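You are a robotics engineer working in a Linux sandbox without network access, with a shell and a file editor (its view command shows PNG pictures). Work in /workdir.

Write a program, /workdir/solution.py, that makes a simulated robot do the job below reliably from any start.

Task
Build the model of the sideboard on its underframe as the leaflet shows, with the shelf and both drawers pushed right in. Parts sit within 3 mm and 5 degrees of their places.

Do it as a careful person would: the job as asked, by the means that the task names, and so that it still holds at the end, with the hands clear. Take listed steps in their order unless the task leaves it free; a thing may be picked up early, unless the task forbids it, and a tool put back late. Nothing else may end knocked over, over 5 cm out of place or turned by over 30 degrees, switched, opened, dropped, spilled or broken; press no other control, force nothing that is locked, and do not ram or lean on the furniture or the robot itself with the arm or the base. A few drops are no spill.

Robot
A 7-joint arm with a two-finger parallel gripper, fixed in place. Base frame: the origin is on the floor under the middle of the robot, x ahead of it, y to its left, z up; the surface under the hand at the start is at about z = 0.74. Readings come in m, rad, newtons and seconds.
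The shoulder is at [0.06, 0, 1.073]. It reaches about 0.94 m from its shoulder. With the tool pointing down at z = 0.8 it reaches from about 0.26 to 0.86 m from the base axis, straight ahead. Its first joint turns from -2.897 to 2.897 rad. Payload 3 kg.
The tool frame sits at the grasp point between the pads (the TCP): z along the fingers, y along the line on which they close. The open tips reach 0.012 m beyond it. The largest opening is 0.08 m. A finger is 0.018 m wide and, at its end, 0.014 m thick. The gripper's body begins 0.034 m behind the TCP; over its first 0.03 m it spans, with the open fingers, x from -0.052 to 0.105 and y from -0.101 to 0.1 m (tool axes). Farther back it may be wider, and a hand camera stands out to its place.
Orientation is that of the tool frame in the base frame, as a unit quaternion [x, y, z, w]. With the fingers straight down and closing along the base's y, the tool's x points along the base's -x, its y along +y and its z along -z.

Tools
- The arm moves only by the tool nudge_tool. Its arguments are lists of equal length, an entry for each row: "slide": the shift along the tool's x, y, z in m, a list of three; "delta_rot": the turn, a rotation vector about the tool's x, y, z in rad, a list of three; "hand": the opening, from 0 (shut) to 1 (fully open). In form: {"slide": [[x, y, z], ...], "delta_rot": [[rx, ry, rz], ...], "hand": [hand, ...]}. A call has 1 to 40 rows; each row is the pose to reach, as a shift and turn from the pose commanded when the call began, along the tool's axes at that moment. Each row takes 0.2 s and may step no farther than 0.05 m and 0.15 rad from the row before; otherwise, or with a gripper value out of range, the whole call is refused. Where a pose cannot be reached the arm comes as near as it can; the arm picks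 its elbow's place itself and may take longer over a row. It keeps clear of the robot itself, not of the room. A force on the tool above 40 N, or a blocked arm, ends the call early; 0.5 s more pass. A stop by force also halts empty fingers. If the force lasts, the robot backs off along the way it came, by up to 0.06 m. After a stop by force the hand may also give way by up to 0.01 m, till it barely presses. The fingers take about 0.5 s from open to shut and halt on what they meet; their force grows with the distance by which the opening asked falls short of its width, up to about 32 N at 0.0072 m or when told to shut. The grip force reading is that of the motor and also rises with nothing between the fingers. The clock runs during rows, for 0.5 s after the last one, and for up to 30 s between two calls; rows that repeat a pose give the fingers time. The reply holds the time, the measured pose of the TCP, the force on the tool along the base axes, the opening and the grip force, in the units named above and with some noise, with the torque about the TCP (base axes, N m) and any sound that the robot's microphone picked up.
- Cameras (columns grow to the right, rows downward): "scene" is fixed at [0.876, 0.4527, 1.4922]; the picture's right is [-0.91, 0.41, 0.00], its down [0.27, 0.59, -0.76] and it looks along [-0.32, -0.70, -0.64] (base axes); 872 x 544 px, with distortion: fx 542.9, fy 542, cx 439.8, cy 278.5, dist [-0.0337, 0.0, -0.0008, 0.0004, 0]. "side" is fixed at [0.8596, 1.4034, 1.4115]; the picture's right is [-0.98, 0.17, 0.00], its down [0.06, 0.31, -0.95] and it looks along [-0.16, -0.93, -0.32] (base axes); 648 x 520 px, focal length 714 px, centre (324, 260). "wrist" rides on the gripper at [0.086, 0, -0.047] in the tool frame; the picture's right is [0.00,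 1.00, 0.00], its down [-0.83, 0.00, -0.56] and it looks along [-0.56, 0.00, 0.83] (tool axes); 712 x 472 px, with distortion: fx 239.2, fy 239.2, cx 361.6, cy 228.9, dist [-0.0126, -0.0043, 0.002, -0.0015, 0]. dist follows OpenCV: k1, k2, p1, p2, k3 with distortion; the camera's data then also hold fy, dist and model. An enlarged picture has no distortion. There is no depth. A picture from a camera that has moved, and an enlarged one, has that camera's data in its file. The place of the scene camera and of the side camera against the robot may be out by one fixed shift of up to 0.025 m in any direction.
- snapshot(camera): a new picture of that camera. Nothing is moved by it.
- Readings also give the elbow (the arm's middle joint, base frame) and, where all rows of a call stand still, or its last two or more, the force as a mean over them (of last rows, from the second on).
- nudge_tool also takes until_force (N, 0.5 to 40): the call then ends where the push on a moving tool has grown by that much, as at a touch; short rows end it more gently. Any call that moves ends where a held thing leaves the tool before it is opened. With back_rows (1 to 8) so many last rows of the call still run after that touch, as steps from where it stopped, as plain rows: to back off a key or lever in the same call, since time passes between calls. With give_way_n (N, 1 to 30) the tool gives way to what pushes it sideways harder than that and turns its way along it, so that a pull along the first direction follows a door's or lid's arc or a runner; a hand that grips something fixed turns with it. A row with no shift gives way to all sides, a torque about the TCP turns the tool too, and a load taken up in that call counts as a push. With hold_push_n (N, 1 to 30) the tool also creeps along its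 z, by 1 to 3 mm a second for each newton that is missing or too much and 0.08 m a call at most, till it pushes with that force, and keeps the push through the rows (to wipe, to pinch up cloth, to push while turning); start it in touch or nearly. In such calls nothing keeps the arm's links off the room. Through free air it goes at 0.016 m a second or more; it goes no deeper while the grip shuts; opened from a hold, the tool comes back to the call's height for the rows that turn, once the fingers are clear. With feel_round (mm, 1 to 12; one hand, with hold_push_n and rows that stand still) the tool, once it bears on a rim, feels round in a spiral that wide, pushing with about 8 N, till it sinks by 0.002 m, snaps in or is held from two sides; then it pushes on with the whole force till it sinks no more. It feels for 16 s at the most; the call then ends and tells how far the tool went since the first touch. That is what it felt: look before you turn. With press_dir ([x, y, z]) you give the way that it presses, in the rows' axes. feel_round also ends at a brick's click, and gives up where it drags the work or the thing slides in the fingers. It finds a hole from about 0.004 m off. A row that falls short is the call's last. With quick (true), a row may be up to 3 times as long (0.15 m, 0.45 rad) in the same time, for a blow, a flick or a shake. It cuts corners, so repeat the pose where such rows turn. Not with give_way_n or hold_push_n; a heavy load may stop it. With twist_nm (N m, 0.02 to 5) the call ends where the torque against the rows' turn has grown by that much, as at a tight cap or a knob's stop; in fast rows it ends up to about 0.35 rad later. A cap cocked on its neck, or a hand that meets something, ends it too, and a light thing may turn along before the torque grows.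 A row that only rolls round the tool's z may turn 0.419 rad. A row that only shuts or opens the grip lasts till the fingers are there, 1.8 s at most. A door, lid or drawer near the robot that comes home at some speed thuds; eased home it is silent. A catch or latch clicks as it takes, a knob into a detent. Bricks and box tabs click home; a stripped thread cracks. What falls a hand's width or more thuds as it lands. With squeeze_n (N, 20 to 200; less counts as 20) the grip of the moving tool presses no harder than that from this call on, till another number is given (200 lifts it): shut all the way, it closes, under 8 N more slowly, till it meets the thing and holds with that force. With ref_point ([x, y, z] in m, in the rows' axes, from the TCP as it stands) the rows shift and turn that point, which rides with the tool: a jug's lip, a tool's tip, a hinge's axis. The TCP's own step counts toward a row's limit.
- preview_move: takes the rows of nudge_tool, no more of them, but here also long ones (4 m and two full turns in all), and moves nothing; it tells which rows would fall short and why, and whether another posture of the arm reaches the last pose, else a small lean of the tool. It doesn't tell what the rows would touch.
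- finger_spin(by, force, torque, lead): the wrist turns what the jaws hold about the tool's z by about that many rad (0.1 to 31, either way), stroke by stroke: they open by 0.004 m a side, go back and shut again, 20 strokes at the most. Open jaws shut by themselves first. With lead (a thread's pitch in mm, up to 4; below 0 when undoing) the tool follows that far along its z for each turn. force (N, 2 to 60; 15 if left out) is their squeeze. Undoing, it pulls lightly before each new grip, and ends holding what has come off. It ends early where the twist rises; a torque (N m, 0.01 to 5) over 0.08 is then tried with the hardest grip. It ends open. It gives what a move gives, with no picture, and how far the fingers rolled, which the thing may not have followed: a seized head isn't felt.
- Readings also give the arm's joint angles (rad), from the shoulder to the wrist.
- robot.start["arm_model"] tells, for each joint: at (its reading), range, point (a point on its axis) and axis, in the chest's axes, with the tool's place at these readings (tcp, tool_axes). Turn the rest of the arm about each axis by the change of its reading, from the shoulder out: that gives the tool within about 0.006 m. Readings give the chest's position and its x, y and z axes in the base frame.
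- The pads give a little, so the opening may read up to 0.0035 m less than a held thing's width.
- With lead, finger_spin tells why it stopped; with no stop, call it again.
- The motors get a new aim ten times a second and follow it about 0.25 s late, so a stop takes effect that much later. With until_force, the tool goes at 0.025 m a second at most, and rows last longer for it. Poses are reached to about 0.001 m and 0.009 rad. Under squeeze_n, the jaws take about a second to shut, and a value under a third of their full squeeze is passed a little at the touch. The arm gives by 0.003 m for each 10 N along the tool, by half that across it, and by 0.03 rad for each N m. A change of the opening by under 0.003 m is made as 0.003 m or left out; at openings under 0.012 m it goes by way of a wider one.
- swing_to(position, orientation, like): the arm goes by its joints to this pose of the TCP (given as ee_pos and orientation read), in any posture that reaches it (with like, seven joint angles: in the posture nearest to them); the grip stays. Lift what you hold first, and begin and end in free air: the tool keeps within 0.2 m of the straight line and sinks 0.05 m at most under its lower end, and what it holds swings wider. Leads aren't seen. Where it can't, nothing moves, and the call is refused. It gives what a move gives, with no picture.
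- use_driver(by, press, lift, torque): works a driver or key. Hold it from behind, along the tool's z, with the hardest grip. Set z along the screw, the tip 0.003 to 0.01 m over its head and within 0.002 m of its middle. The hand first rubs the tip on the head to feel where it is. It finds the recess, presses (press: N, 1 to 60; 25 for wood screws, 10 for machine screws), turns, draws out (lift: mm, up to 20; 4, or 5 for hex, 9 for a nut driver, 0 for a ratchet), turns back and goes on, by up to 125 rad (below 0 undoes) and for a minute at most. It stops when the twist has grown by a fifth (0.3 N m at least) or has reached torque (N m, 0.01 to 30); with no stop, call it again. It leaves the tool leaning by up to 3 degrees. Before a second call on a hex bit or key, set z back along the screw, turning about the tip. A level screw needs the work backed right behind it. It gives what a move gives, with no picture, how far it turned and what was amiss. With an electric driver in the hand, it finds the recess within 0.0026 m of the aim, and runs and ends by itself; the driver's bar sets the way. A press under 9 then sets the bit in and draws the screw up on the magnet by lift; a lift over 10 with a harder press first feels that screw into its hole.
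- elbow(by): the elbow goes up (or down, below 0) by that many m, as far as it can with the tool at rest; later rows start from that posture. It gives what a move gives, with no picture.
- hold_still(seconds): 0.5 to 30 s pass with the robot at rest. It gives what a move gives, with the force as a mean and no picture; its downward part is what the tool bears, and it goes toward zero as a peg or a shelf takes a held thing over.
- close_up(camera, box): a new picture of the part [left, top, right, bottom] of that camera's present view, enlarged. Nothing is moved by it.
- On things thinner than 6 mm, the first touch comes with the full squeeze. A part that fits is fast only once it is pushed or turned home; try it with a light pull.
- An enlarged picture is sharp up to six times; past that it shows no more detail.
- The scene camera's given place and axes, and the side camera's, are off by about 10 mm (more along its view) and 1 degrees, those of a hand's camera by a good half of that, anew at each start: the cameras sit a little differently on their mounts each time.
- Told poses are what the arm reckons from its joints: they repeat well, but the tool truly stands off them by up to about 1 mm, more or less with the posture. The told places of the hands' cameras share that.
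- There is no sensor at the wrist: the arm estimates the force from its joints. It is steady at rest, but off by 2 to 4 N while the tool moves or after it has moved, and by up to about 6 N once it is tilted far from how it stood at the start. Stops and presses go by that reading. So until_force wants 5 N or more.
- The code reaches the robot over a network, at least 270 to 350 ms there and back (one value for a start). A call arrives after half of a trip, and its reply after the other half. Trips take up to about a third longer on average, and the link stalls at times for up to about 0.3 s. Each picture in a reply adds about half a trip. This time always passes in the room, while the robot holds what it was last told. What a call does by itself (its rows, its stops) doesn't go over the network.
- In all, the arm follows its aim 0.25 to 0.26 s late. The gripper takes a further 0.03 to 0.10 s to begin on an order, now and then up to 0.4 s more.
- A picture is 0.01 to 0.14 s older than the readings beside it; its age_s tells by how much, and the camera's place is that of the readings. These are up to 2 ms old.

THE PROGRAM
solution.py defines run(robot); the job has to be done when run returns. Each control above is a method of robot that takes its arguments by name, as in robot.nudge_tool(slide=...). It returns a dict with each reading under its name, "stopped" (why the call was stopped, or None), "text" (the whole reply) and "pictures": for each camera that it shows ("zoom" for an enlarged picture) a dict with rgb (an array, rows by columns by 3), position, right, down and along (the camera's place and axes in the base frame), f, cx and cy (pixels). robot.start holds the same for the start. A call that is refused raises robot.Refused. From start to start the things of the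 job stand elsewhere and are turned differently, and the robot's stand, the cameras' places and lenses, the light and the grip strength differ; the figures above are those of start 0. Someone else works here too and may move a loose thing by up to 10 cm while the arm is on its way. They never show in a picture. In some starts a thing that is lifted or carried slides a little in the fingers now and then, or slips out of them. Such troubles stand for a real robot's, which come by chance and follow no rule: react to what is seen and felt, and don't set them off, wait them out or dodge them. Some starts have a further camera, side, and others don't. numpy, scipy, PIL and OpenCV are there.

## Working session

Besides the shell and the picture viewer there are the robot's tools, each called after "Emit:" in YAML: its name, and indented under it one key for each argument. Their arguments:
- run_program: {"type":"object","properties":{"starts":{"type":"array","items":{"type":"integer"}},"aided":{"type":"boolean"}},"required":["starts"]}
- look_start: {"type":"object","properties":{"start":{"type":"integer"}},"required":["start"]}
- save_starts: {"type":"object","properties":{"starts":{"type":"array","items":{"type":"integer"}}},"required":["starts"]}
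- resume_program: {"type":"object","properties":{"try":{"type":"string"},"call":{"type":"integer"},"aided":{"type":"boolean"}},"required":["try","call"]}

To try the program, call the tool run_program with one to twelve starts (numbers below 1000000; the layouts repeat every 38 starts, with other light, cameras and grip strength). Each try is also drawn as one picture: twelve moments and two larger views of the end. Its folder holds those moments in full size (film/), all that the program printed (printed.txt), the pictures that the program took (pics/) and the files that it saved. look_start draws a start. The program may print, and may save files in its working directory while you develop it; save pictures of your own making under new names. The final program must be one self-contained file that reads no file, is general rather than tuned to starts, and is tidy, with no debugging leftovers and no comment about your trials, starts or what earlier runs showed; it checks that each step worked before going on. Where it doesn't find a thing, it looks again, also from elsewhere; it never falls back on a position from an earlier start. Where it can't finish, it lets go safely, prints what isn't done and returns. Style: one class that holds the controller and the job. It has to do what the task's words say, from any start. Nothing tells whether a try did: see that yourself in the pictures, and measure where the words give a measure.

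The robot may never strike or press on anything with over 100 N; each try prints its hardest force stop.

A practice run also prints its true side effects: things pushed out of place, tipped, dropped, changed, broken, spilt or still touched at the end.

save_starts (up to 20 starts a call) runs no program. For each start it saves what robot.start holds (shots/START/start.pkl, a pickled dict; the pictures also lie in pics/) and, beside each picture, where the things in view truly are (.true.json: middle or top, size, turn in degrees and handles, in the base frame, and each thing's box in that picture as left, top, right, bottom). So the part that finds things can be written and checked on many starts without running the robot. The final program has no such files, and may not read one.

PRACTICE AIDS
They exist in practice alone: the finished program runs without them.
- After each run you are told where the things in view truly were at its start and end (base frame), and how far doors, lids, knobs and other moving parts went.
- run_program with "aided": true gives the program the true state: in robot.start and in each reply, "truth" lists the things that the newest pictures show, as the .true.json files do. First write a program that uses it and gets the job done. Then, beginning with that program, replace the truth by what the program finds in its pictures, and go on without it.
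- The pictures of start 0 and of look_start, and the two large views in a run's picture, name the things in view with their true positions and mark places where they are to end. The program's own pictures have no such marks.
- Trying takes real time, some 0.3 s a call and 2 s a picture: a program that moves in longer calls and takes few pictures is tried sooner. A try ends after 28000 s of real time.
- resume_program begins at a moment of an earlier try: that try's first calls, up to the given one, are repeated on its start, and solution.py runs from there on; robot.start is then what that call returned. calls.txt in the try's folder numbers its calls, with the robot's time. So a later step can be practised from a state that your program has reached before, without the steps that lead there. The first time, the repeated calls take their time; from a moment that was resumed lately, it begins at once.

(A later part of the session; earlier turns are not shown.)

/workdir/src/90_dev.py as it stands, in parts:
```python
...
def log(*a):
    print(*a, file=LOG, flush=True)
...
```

View /tmp/m.png

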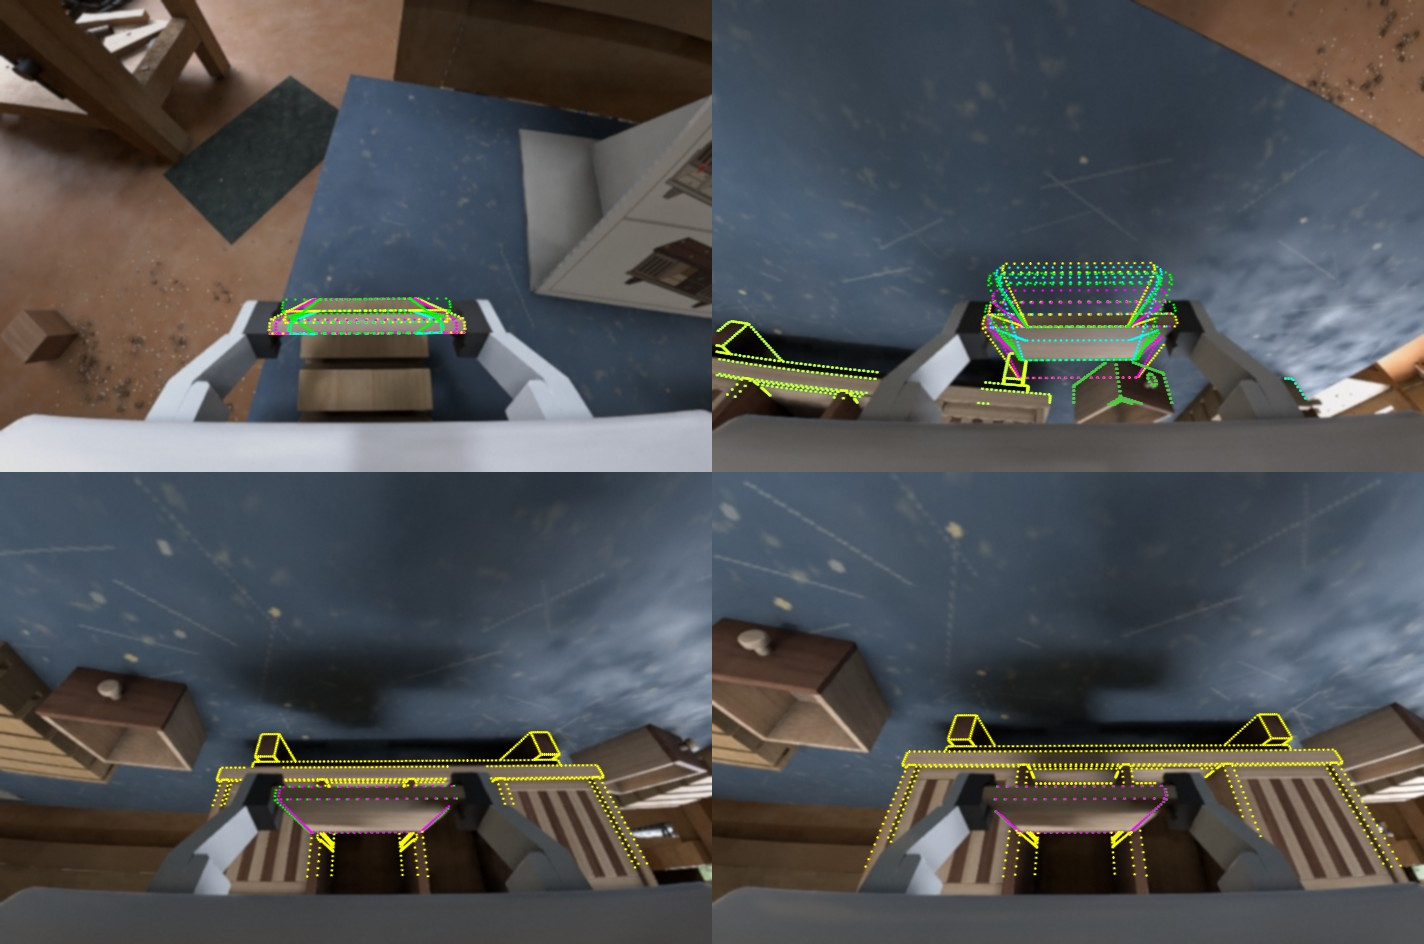

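```bash
cd /workdir && python3 - <<'E'
import cv2,numpy as np,glob
rows=[]
for run,ns in (('040_start50',(345,347,352,392)),):
  for n in ns:
    a=cv2.imread(glob.glob(f'runs/{run}/pics/{n:03d}_wrist.png')[0]); b=cv2.imread(f'runs/{run}/fit{n:04d}.jpg')
    c=lambda im: cv2.resize(np.clip(im[290:390,250:480]*1.6,0,255).astype(np.uint8),None,fx=3.3,fy=3.3,interpolation=cv2.INTER_CUBIC)
    rows.append(np.hstack([c(a),c(b)]))
cv2.imwrite('/tmp/m.png',np.vstack(rows))
E
cat src/30_vision.py
```

```text
# ---------------------------------------------------------------- pictures

EDGE_CONTRAST = 0.07
PIXEL_NOISE = 1.0


def project(view, points):
    """Pixels of base-frame points; points behind the camera land far outside."""
    local = (points - view.pose[:3, 3]) @ view.pose[:3, :3]
    depth = np.maximum(local[..., 2], 1e-3)
    x, y = local[..., 0] / depth, local[..., 1] / depth
    r2 = x * x + y * y
    k1, k2, p1, p2 = view.dist[:4]
    gain = np.where(r2 < 3.6, 1 + k1 * r2 + k2 * r2 * r2, 50.0)
    u = x * gain + 2 * p1 * x * y + p2 * (r2 + 2 * x * x)
    v = y * gain + p1 * (r2 + 2 * y * y) + 2 * p2 * x * y
    return np.stack([view.fx * u + view.cx, view.fy * v + view.cy], -1)


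def in_picture(view, pixels, margin=3):
    rows, cols = view.image.shape[:2]
    inside = (pixels[..., 0] > margin) & (pixels[..., 0] < cols - 1 - margin) & (pixels[..., 1] > margin) & (pixels[..., 1] < rows - 1 - margin)
    return inside if view.ignored is None else inside & (sample(view.ignored, pixels) == 0)


def sample(image, pixels):
    grid = pixels.reshape(len(pixels), -1, 2).astype(np.float32)
    values = cv2.remap(image, grid, None, cv2.INTER_LINEAR, borderMode=cv2.BORDER_REPLICATE)
    return values.reshape(pixels.shape[:-1] + image.shape[2:])


def hidden(eye, points, solids, margin=0.0):
    """Which points do the solids, pairs of pose and boxes, hide from the eye?"""
    result = np.zeros(len(points), bool)
    for where, boxes in solids:
        origin = (eye - where[:3, 3]) @ where[:3, :3]
        rays = (points - eye) @ where[:3, :3]
        rays[np.abs(rays) < 1e-9] = 1e-9
        grown = boxes + np.array([[-margin], [margin]])
        hull = np.array([[grown[:, 0].min(0), grown[:, 1].max(0)]])
        chosen = np.flatnonzero(~result)
        for group in (hull, grown):
            t = (group[None] - origin) / rays[chosen, None, None]
            enter, leave = t.min(2).max(2), t.max(2).min(2)
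            chosen = chosen[((enter < leave) & (enter < 1) & (leave > 0)).any(1)]
        result[chosen] = True
    return result


def visible_edges(view, shape, where, others):
    """The edge points of a shape that this view shows."""
    points = apply(where, shape.points)
    index = np.flatnonzero(in_picture(view, project(view, points)))
    eye = view.pose[:3, 3]
    lifted = apply(where, shape.points[index] + 0.1 * MM * shape.outward[index])
    index = index[~hidden(eye, lifted, placed(shape, where))]
    index = index[~hidden(eye, points[index], view.hand)]
    return index[~hidden(eye, points[index], others, -0.2 * MM)]


def edge_profiles(view, shape, where, index, reach, taps):
    """Edge strength across each edge point, and how its pixel offset follows the pose.

    The pose changes by a shift and a turn along the shape's own axes.
    """
    points, along = shape.points[index], shape.along[index]
    probes = np.stack([points, points + MM * along] + [points + MM * e for e in np.eye(3)])
    pixels = project(view, apply(where, probes))
    tangent = pixels[1] - pixels[0]
    normal = tangent[:, ::-1] * (1, -1) / (norm(tangent)[:, None] + 1e-9)
    slope = np.einsum("knj,nj->nk", pixels[2:] - pixels[0], normal) / MM
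    jacobian = np.hstack([slope, np.cross(points, slope)])
    step = np.maximum(reach(jacobian) / taps, 0.6)
    across = np.arange(-taps - 2, taps + 3)[None, None, :, None] * (step[:, None] * normal)[:, None, None]
    lengthwise = np.linspace(-0.8, 0.8, 5)[None, :, None, None] * tangent[:, None, None]
    colour = sample(view.image, pixels[0][:, None, None] + lengthwise + across).mean(1)
    level = cv2.blur(colour.mean(2), (7, 1))[:, 1:-1]
    strength = norm(colour[:, 2:] - colour[:, :-2]) / (level + 25)
    strength *= (norm(tangent) > 0.35 * norm(slope) * MM)[:, None]
    return strength, jacobian, step


def edge_peaks(strength):
    """Clearness (0 to 1) and exact place of each peak of the profiles."""
    left, mid, right = strength[:, :-2], strength[:, 1:-1], strength[:, 2:]
    peak = (mid > left) & (mid >= right)
    clear = peak * mid ** 2 / (mid ** 2 + EDGE_CONTRAST ** 2)
    place = np.where(peak, 0.5 * (right - left) / np.maximum(2 * mid - left - right, 1e-9), 0)
    return clear, place + np.arange(mid.shape[1]) - mid.shape[1] // 2


def search_pose(views, shape, where, others, ranges, cells=6):
    """The pose on a grid of the given half ranges whose edges the pictures support best."""
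    ranges = np.asarray(ranges, float)
    axes = [np.linspace(-r, r, 2 * cells + 1) if r else [0.0] for r in ranges]
    grid = np.array(list(itertools.product(*axes)))
    score = np.zeros(len(grid))
    taps = 4 * cells
    for view in views:
        index = visible_edges(view, shape, where, others)
        index = index[::1 + len(index) // 400]
        if not len(index):
            continue
        strength, jacobian, step = edge_profiles(view, shape, where, index, lambda j: np.abs(j) @ ranges, taps)
        clear = edge_peaks(strength)[0].astype(np.float32)
        clear = cv2.GaussianBlur(cv2.dilate(clear, np.ones((1, 3))), (5, 1), 1.0)
        place = np.rint((jacobian / step[:, None]) @ grid.T).astype(int) + taps
        score += shape.weight[index] @ np.take_along_axis(clear, np.clip(place, 0, 2 * taps), 1)
    score *= 1 - 0.01 * ((grid / np.maximum(ranges, 1e-9)) ** 2).sum(1)
    best = grid[np.argmax(score)]
    return where @ pose(best[:3], best[3:])


def drawn(view, shape, where, index, thickness):
    """A picture of these edge points of a shape."""
    ends = shape.points[index, None] + 2 * MM * np.array([[-1], [1]]) * shape.along[index, None]
    canvas = np.zeros(view.image.shape[:2], np.uint8)
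    return cv2.polylines(canvas, list(np.rint(project(view, apply(where, ends))).astype(np.int32)), False, 1, thickness)


def edge_length(view, shape, where, index):
    """How many pixels these edge points cover; edges that fall together count once."""
    return drawn(view, shape, where, index, 2).sum() / 3


def fit_pose(views, shape, where, others, spread, expected=None):
    """Refine a pose till the shape's edges lie on those in the pictures.

    spread is how far each freedom is likely to be from the expected pose. The result tells the pose,
    the share of edges that were met (support) and their length less half of the rest's (worth).
    """
    spread = np.maximum(spread, 1e-7)
    expected = where if expected is None else expected
    seen = [(view, visible_edges(view, shape, where, others)) for view in views]
    seen = [(view, index) for view, index in seen if len(index)]
    result = SimpleNamespace(pose=where, support=0.0, worth=0.0, count=0, doubt=spread)
    if not seen:
        return result
    weight = np.concatenate([shape.weight[index] for _, index in seen])
    for width in (3.0, 2.0, 1.3, 1.0):
        parts = [edge_profiles(view, shape, where, index, lambda j: np.full(len(j), 7.0), 7) for view, index in seen]
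        strength, jacobian, _ = (np.concatenate(p) for p in zip(*parts))
        clear, place = edge_peaks(strength)
        off = inv(expected) @ where
        off = np.r_[off[:3, 3], rotvec(off)]
        change = np.zeros(6)
        rows = np.arange(len(clear))
        for _ in range(4):
            miss = place - (jacobian @ change)[:, None]
            trust = clear * np.exp(-0.5 * (miss / width) ** 2)
            pick = trust.argmax(1)
            trust = trust[rows, pick] * weight / PIXEL_NOISE ** 2
            normal = (jacobian.T * trust) @ jacobian + np.diag(spread ** -2.0)
            change = np.linalg.solve(normal, jacobian.T @ (trust * place[rows, pick]) - off / spread ** 2)
        where = where @ pose(change[:3], change[3:])
    met = clear[rows, pick] * (np.abs(miss[rows, pick]) < 1.2)
    result.pose, result.count = where, len(met)
    result.support = float(met @ weight / weight.sum())
    result.worth = sum(edge_length(view, shape, where, index[part > 0.5]) - 0.5 * edge_length(view, shape, where, index[part <= 0.5])
                       for (view, index), part in zip(seen, np.split(met, np.cumsum([len(index) for _, index in seen]))))
    result.doubt = np.sqrt(np.diag(np.linalg.inv(normal)))
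    result.detail = (seen, place[rows, pick], jacobian, trust)  #DEV
    return result


def settle(views, shape, where, others):
    """Fit all six freedoms of a shape, from a rough guess of its pose."""
    middle = pose(shape.points.mean(0))
    shape, where = join([(shape, inv(middle))]), where @ middle
    ranges = np.r_[1, 1, 1, 1 / np.array([norm(np.delete(shape.points, k, 1)).max() for k in range(3)])]
    for way in (9 * MM, 5 * MM, 3 * MM):
        for freedoms in ((0, 0, 1, 1, 1, 0), (1, 1, 0, 0, 0, 1)):
            where = search_pose(views, shape, where, others, way * ranges * freedoms, 5)
    for _ in range(2):
        fit = fit_pose(views, shape, where, others, 2 * MM * ranges)
        where = fit.pose
    fit.pose = where @ inv(middle)
    return fit
Traceback (most recent call last):
  File "<stdin>", line 5, in <module>
IndexError: list index out of range
```

View /tmp/m.png

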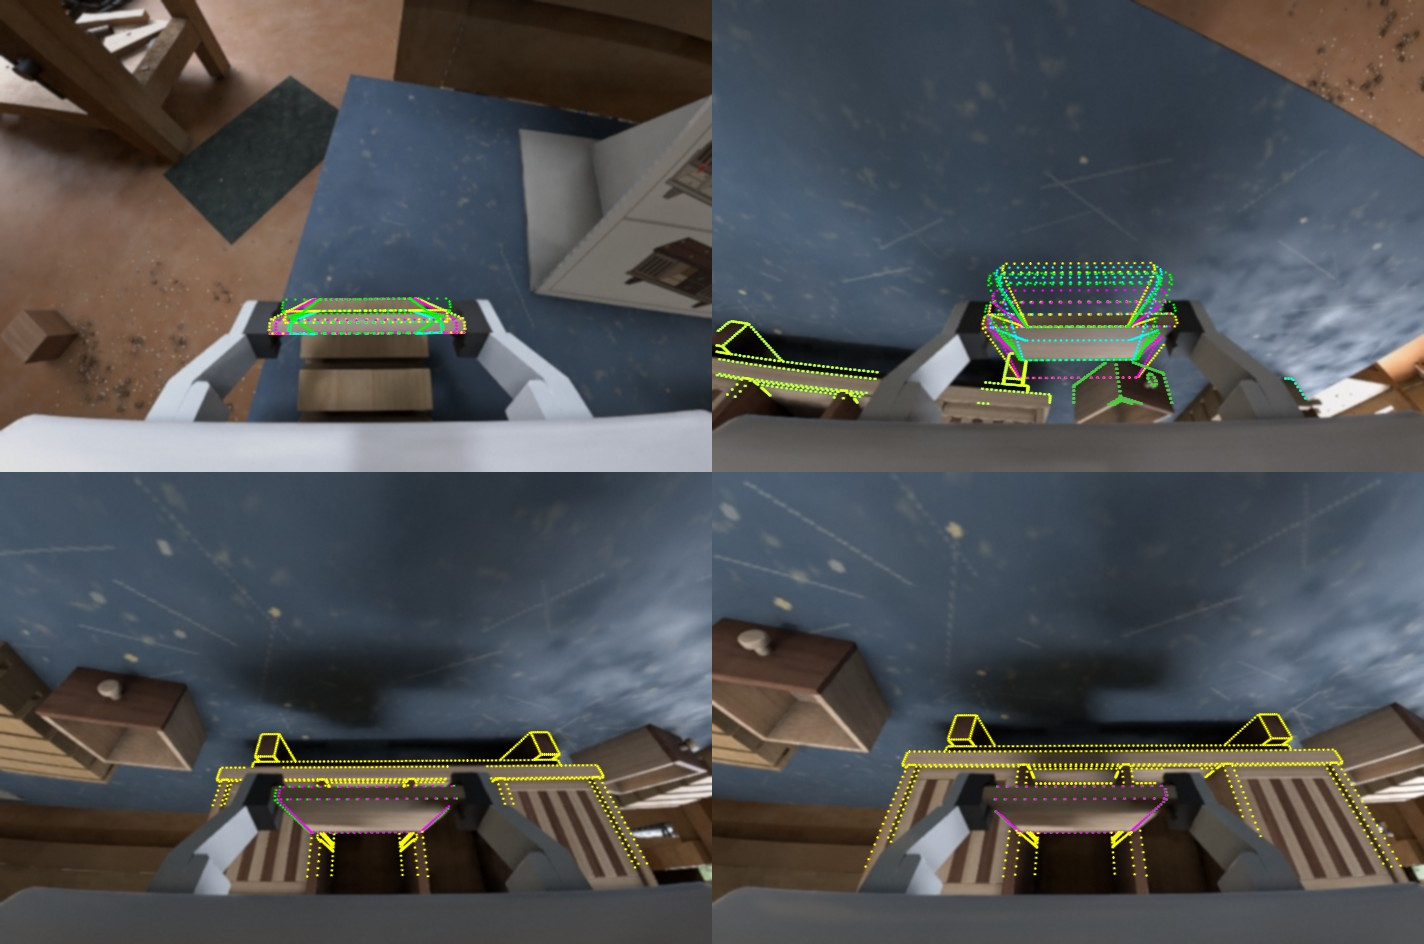

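```bash
cd /workdir && ls runs/040_start50/pics | wc -l; ls runs/040_start50/pics | sed -n '1,8p;150,158p'; python3 - <<'E'
import cv2,numpy as np,glob
rows=[]
c=lambda im: cv2.resize(np.clip(im[290:390,250:480]*1.6,0,255).astype(np.uint8),None,fx=3.3,fy=3.3,interpolation=cv2.INTER_CUBIC)
ims=[c(cv2.imread(f'runs/040_start50/fit{n:04d}.jpg')) for n in (345,347,352,392)]
import re
L=open('runs/040_start50/log.txt').read()
ns=[int(x) for x in re.findall(r'\n *(\d+) look',L.split('STEP 16')[0].split('shelf level')[-1])][:4]
ims+=[c(cv2.imread(f'runs/040_start50/fit{n:04d}.jpg')) for n in ns]
print(ns)
cv2.imwrite('/tmp/m.png',np.vstack([np.hstack([ims[k],ims[k+4]]) for k in range(4)]))
E
```

```text
344
000_scene.json
000_scene.png
000_side.json
000_side.png
000_wrist.json
000_wrist.png
003_wrist.json
003_wrist.png
354_wrist.png
364_wrist.json
364_wrist.png
368_wrist.json
368_wrist.png
371_zoom.json
371_zoom.png
376_wrist.json
376_wrist.png
[622, 624, 627, 629]
```

View /tmp/m.png

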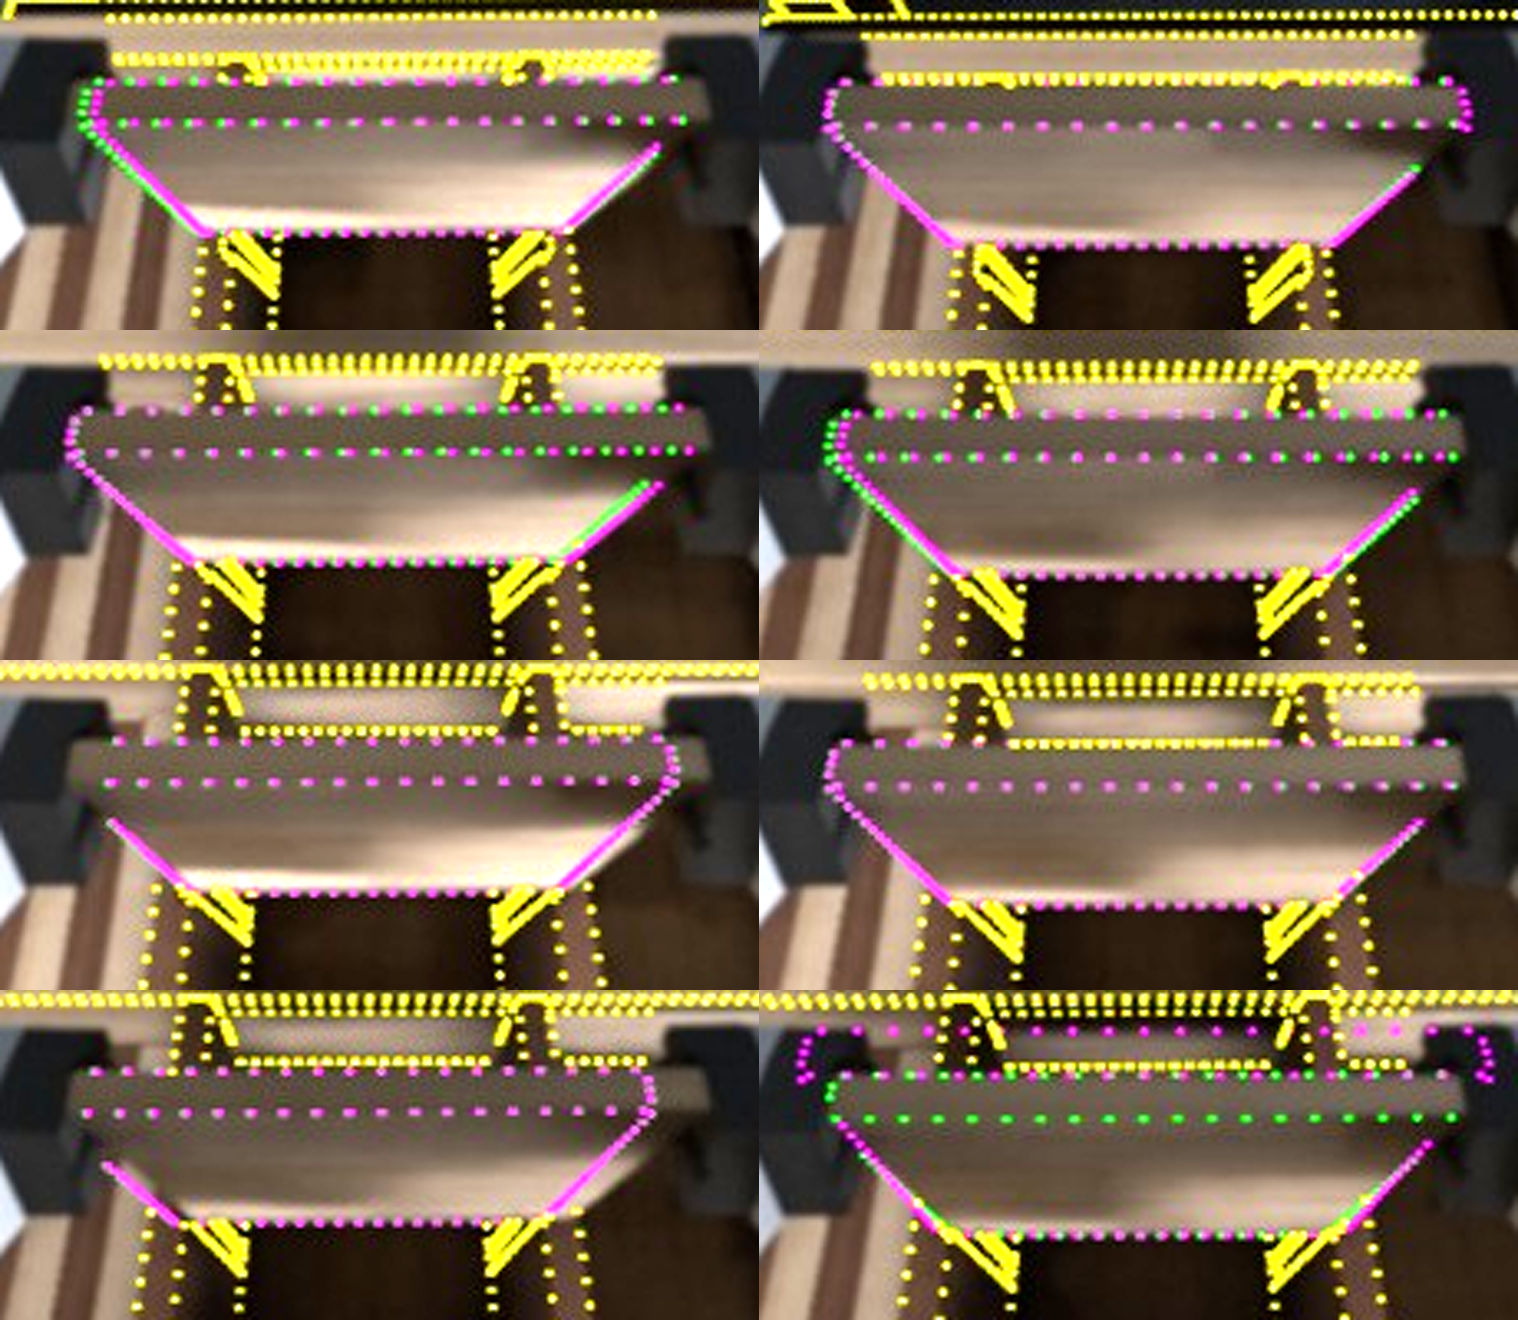

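```bash
cd /workdir && cat > x/hy.py <<'E'
import re,glob,numpy as np,sys
np.set_printoptions(precision=1,suppress=True,linewidth=220)
for f in sorted(glob.glob('runs/037*/log.txt')+glob.glob('runs/040*/log.txt')):
    first=[];tot=[];cur=None;prev=''
    for l in open(f):
        if l.startswith('MOUNT'):
            if cur: first.append(cur[0]); tot.append(sum(cur))
            cur=[]
        m=re.search(r'hold sup .*d\(tool\) \[([^|]*)\|',l)
        if m and cur is not None: cur.append(float(m.group(1).split()[1]))
    if cur: first.append(cur[0]); tot.append(sum(cur))
    first,tot=np.array(first),np.array(tot)
    print(f[5:16],'first med %.2f sd %.2f | total med %.2f sd %.2f'%(np.median(first),first.std(),np.median(tot),tot.std()),tot)
E
python3 x/hy.py
```

```text
037_start43 first med 0.39 sd 0.04 | total med 0.41 sd 0.06 [0.4 0.3 0.4 0.4 0.4 0.4 0.4 0.4 0.4 0.4 0.4 0.4 0.4 0.4 0.4 0.3 0.4 0.3 0.3 0.3]
037_start45 first med 0.58 sd 0.04 | total med 0.62 sd 0.10 [0.6 0.7 0.7 0.6 0.5 0.6 0.6 0.6 0.7 0.7 0.7 0.7 0.7 0.5 0.6 0.5 0.4 0.6 0.8]
037_start47 first med 0.59 sd 0.05 | total med 0.64 sd 0.14 [0.6 0.6 0.7 0.6 0.7 0.6 0.7 0.6 0.7 0.7 0.7 0.7 0.6 0.7 0.6 0.7 0.  0.6 0.5 0.6 0.6]
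037_start49 first med 0.76 sd 0.12 | total med 0.81 sd 0.12 [0.9 0.8 0.7 0.8 0.8 0.8 0.8 0.4 1.1 0.9 0.8 0.8 0.8 0.8 0.8 0.8 0.7 0.8 0.8 0.8 0.8 0.7 0.6 1. ]
037_start51 first med 0.56 sd 0.08 | total med 0.60 sd 0.13 [0.6 0.6 0.6 0.5 0.5 0.6 0.6 0.6 0.6 0.3 0.6 0.5 0.7 0.7 0.6 0.5 0.6 1.1 0.7 0.8]
037_start53 first med 0.18 sd 0.08 | total med 0.21 sd 0.08 [ 0.2  0.2  0.1  0.2  0.2  0.2  0.2  0.2  0.2  0.2  0.2 -0.   0.3  0.2  0.3  0.2  0.2  0.1  0.2  0.1  0.3  0.1  0.2  0.3]
037_start55 first med 0.45 sd 0.15 | total med 0.45 sd 0.20 [ 0.5  0.5  0.4 -0.2  0.4  0.5  0.5  0.  -0.   0.4  0.4  0.5  0.4  0.5  0.5  0.4  0.5  0.5  0.3 -0.1  0.5  0.5  0.5]
037_start57 first med 0.34 sd 0.08 | total med 0.33 sd 0.28 [ 0.3  0.4  0.4  0.3  0.3  0.3  0.4  0.4  0.6  0.4  0.5  0.3  0.3  0.3  0.3  0.3  0.3  0.4 -0.9  0.3  0.3  0.3]
037_start59 first med 0.78 sd 0.18 | total med 0.82 sd 0.23 [0.8 0.9 0.8 0.9 0.8 0.8 0.7 0.9 0.6 0.8 0.8 0.7 0.9 0.1 0.2 0.8 0.8 1.  0.7 0.8 0.9 1.4 0.9 0.9 0.8]
037_start67 first med 0.32 sd 0.16 | total med 0.31 sd 0.16 [ 0.3  0.3  0.1  0.3  0.1 -0.1 -0.1  0.3  0.3  0.3  0.4  0.4  0.4  0.3  0.3  0.   0.4  0.2  0.3  0.3]
037_start71 first med 0.26 sd 0.06 | total med 0.29 sd 0.07 [0.3 0.2 0.3 0.4 0.4 0.3 0.3 0.3 0.3 0.3 0.3 0.3 0.3 0.3 0.1 0.3 0.1]
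037_start77 first med 0.60 sd 0.12 | total med 0.60 sd 0.23 [ 0.7  0.6  0.6  0.6  0.6  0.6  0.6  0.7  0.5  0.6  0.6  0.4  0.4  0.6  0.6  0.6  0.6  0.7  0.5  0.7  0.5  0.6 -0.5  0.5  0.8  0.7  0.5]
040_start44 first med 0.09 sd 0.06 | total med 0.10 sd 0.16 [ 0.1  0.   0.2  0.1  0.1  0.1  0.1  0.1  0.2  0.2  0.1  0.1 -0.1  0.1  0.   0.1 -0.1  0.1  0.2  0.1  0.1  0.1 -0.1 -0.1  0.2  0.1  0.   0.1  0.8  0.1 -0.2  0.1  0.2]
040_start46 first med 0.31 sd 0.13 | total med 0.31 sd 0.17 [ 0.4  0.4  0.4  0.3  0.3  0.2  0.3  0.3  0.3  0.2 -0.1  0.1  0.4  0.4  0.5  0.4  0.5  0.3  0.4  0.3  0.5  0.3 -0.2  0.3  0.3  0.5  0. ]
040_start50 first med 0.45 sd 0.17 | total med 0.54 sd 1.42 [ 0.4  0.5  0.4  0.6  0.6  0.5  0.5  0.6  0.6  0.6  0.5  0.6  0.6  0.4  0.5 -6.1  0.3  0.3 -0.3  0.6  0.5]
040_start52 first med 0.68 sd 0.08 | total med 0.67 sd 0.29 [ 0.7  0.7  0.3  0.4  0.5  0.4  0.4  0.7  0.7  0.8  0.6  0.8  0.8  0.7  0.6  0.6 -0.5  0.6  0.7  0.8  0.8]
040_start54 first med 0.61 sd 0.07 | total med 0.62 sd 0.07 [0.6 0.6 0.6 0.6 0.6 0.6 0.7 0.5 0.6 0.7 0.7 0.6 0.6 0.6 0.5 0.4 0.5 0.7 0.7]
040_start56 first med 0.70 sd 0.11 | total med 0.71 sd 0.38 [ 0.8  0.7  0.7  0.6  0.7  0.7  0.8  0.5  0.8  0.8  0.8  0.8  0.5  0.7  0.6  0.8 -1.   0.7  0.8  0.6  0.8]
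040_start58 first med 1.15 sd 0.21 | total med 1.21 sd 0.23 [1.1 1.  1.1 1.1 1.2 1.2 1.2 1.2 1.1 1.3 1.4 1.3 1.1 1.3 1.3 1.3 1.1 1.2 0.2 1.1 0.9 1.4]
040_start60 first med 0.56 sd 0.06 | total med 0.59 sd 0.06 [0.6 0.6 0.6 0.6 0.6 0.6 0.6 0.5 0.6 0.6 0.6 0.6 0.6 0.6 0.6 0.6 0.5 0.6 0.6 0.7 0.8 0.6 0.5]
040_start61 first med 0.51 sd 0.09 | total med 0.48 sd 0.06 [0.4 0.6 0.5 0.5 0.6 0.5 0.6 0.5 0.6 0.4 0.5 0.3 0.5 0.6 0.5 0.4 0.5 0.6 0.5 0.5 0.4 0.4]
040_start62 first med 0.73 sd 0.15 | total med 0.71 sd 0.26 [ 0.7  0.7  0.7  0.7  0.7  0.7  0.7  0.5  0.8  0.5  0.8  0.7  0.8  0.7  0.4  1.1  0.6  0.8  0.7  0.7  0.6  0.7 -0.6  0.7  0.7  0.8  0.7  0.8]
040_start63 first med 0.37 sd 0.09 | total med 0.38 sd 0.13 [ 0.4  0.4  0.3  0.4  0.4  0.4  0.4  0.4  0.3  0.5  0.5  0.1  0.4  0.4  0.3  0.4  0.4  0.3  0.4 -0.2  0.4  0.4  0.6  0.4]
040_start69 first med 0.77 sd 0.12 | total med 0.78 sd 0.11 [0.8 0.7 0.7 0.7 0.8 0.7 0.8 0.5 0.8 0.8 0.9 0.9 0.6 0.8 0.9 0.9 0.7 0.8 1.1 0.8 0.6 0.8]
```

```bash
cd /workdir; wc -l src/*.py; cat src/60_handle.py
```

```text
    61 src/10_geom.py
   138 src/15_arm.py
    71 src/17_joints.py
   142 src/20_shapes.py
   131 src/25_kit.py
   180 src/30_vision.py
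   182 src/35_find.py
   312 src/50_robot.py
   119 src/60_handle.py
   290 src/65_handle.py
   283 src/70_job.py
     4 src/80_run.py
    86 src/90_dev.py
  1999 total
    def measure(self, views, part, spread, search=None, *also):
        """Fit a part to the views, where it is thought to be, at these poses and at the best place of a search; nothing is changed by it."""
        shape, others = SHAPES[part.kind], self.solids(part)
        starts = [part.pose, *also] + ([] if search is None else [search_pose(views, shape, part.pose, others, search)])
        return self.likeliest(views, part, shape, [fit_pose(views, shape, where, others, spread, part.pose) for where in starts])

    def likeliest(self, views, part, shape, fits):
        """The fit of a part that suits the views best together with all that it leaves in sight."""
        def worth(fit):
            cover = [(at, boxes + np.array([[-MM], [MM]])) for at, boxes in placed(shape, fit.pose)]
            return fit.worth + sum(fit_pose(views, self.whole(base, part), base.pose, self.solids(part, base, *self.members(base)) + cover, LYING).worth
                                   for base in self.members(None) if base is not part)

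        if all(apart(shape, fits[0].pose, fit.pose) < 1.5 * MM for fit in fits):
            return fits[-1]
        log('     likeliest', ' '.join('%.1f:%.2f/%.0f/%.0f' % (apart(shape, fits[0].pose, fit.pose) / MM, fit.support, fit.worth, worth(fit)) for fit in fits))  #DEV
        return max(fits, key=worth)

    def locate(self, view, base):
        """Bring a thing on the table, with all that sits in it, up to date from this view; tells whether it is made out."""
        level = flat(*base.pose[:2, 3], self.table, yaw_of(base.pose))
        rest = inv(level) @ base.pose if apart(SHAPES[base.kind], level, base.pose) > 4 * MM else EYE
        shape, others = join([(self.whole(base), rest)]), self.solids(base, *self.members(base))
        for reach, least in ((4 * MM, 0.4 if base.faint else 0.55), (12 * MM, 0.66)):
            where = search_pose([view], shape, base.pose @ inv(rest), others, np.array([1, 1, 0, 0, 0, 6]) * reach)
            fit = fit_pose([view], shape, where, others, LYING, level)
            log('     locate %s sup %.2f n%d d %s' % (base.kind, fit.support, fit.count, pv(rest @ inv(base.pose) @ fit.pose)))  #DEV
            if fit.count >= 40 and fit.support > least:
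                self.shift_whole(base, fit.pose @ rest)
                base.faint = False
                return True
        return False

    def seek(self, base, *likely):
        """Look round for a thing that isn't made out where it stood; these poses of it are likely.

        If it proves to be there after all, it only shows faintly from where it was looked at.
        """
        bearing, radius = to_polar(base.pose @ pose(SHAPES[base.kind].hull.mean(0)))[:2]
        views = []
        for reach, least, tour in ((0.16, 0.72, ((-0.12, -0.06, 0.5), (0, 0.05, 0), (0.12, -0.06, -0.5))),
                                   (0.3, 0.58, ((0.2, 0.04, -1.2), (0, -0.16, 0), (-0.2, 0.04, 1.2)))):
            for sideways, outward, twist in tour:
                near = np.clip(radius + outward, 0.32, 0.72)
                self.travel(from_polar(bearing + sideways / near, near, self.table + 0.29, twist))
                views.append(self.look())
            pickle.dump((views, self.things, [t is base for t in self.things].index(True), likely, self.table), open('seek%04d.pkl' % self.robot.n, 'wb'))  #DEV
            fit = self.best_pose(views, base, reach, likely)
            log('NOTE seek', base.kind, fit and '%.2f %s w%.0f' % (fit.support, pv(fit.pose), fit.worth))  #DEV
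            if fit and fit.support > least and fit.worth * fit.support > 200:
                base.faint = apart(SHAPES[base.kind], base.pose, fit.pose) < 2.5 * MM
                self.shift_whole(base, fit.pose)
                if base.kind == "drawer":
                    self.tell_front(views, base)
                return
            likely += (fit.pose,) if fit else ()
        raise Stuck(f"the {base.kind} was not found again")

    def best_pose(self, views, base, reach, likely):
        """The best fit of a thing near where it was last known; a part may also lean on something or stand on edge."""
        shape, without = self.whole(base), [base, *self.members(base)]
        others, middle = self.solids(*without), apply(base.pose, shape.hull.mean(0))
        known = join([(SHAPES[thing.kind], thing.pose) for thing in self.things if self.stands(thing, without)])
        printed = self.solids(base, *(thing for thing in self.things if thing.kind != "leaflet"))
        views = [ignoring(view, known, printed) for view in views]

        def found(rest, levels, count):
            return self.find(views, shape, levels, middle, reach, without, False, rest, count)[:2]

        def settled(poses):
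            fits = (settle(views, shape, where, others) for where in poses)
            return [fit for fit in fits if clearance([(fit.pose, shape.hull.mean(0) + np.zeros((1, 2, 3)))], others) > 0.5 * MM]

        def top_down(rest):
            heights = apply(rest, corners(shape))[:, 2] / MM
            return np.arange(heights.max(), heights.min() + (3 if np.ptp(heights) < 60 else -4), -8)

        def merit(fit):
            return fit.worth * fit.support

        rest = lying(base.kind)[0]
        fits = found(rest, (36, 47, 144) if base is self.model else LEVELS.get(base.kind, top_down(rest)), 10)
        for fit in fits:
            fit.worth *= 1.15
        if base.kind in PARTS:
            fits += settled(fit.pose for fit in fits) + [settle(views, shape, where, others) for where in likely]
            if max((fit.support for fit in fits if fit.worth > 300), default=0) < 0.8:
                guesses = sorted((fit for rest in leaning(base.kind) for fit in found(rest, top_down(rest), 3)), key=merit)
                fits += settled(fit.pose for fit in guesses[-14:])
        if not fits:
            return None
        best = max(fits, key=merit)
        where = max((best.pose @ turn for turn in like_poses(base.kind)), key=lambda where: where[2, 2])
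        sides = [fit_pose(views, shape, where @ turn, others, np.full(6, 0.2 * MM)) for turn in (EYE, HALF_TURN)]
        best.pose = max(sides, key=lambda fit: fit.worth * (1 + 0.03 * fit.pose[:3, 0] @ base.pose[:3, 0])).pose
        return best

    def measure_hold(self, view, far=True):
        """See how the part sits in the fingers: it may have slid along the pads and turned about their axis."""
        shape = SHAPES[self.held.kind]
        in_hand = join([(shape, self.hold)])
        in_hand.weight *= 1 + 4 * np.abs(in_hand.along[:, 1])
        view.hand, others = view.hand[:1], self.solids()
        kept = fit_pose([view], in_hand, view.tool, others, np.array([0.2 * MM, 0.5 * MM, 0.2 * MM, 0.0015, 0.002, 0.0015]))
        log('     kept %.2f w%.0f %s' % (kept.support, kept.worth, pv(inv(view.tool) @ kept.pose)))  #DEV
        slides = [pose(-view.tool[2, :3] * (1, 0, 1) * sink * MM, (0, turn, 0)) for sink in (0, 8, 16, 24) for turn in (0, -0.14, 0.14)]
        fits = [kept]
        for slide in slides[:None if far and kept.support < 0.78 else 1]:
            slid = view.tool @ slide
            for share in (1, 0.4):
                slid = search_pose([view], in_hand, slid, others, np.array([5 * MM, 0, 5 * MM, 0, 0.08, 0]) * share, 7)
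            slid = fit_pose([view], in_hand, slid, others, np.array([2 * MM, 0.3 * MM, 2 * MM, 0.0015, 0.03, 0.0015]))
            if slid.support > kept.support + (0.1 if slide is slides[0] else 0.2) and slid.worth > 1.1 * kept.worth:
                fits.append(slid)
        fit = self.likeliest([view], self.held, in_hand, fits)
        self.hold = inv(view.tool) @ fit.pose @ self.hold
        view.hand += placed(shape, view.tool @ self.hold)
        return fit
```

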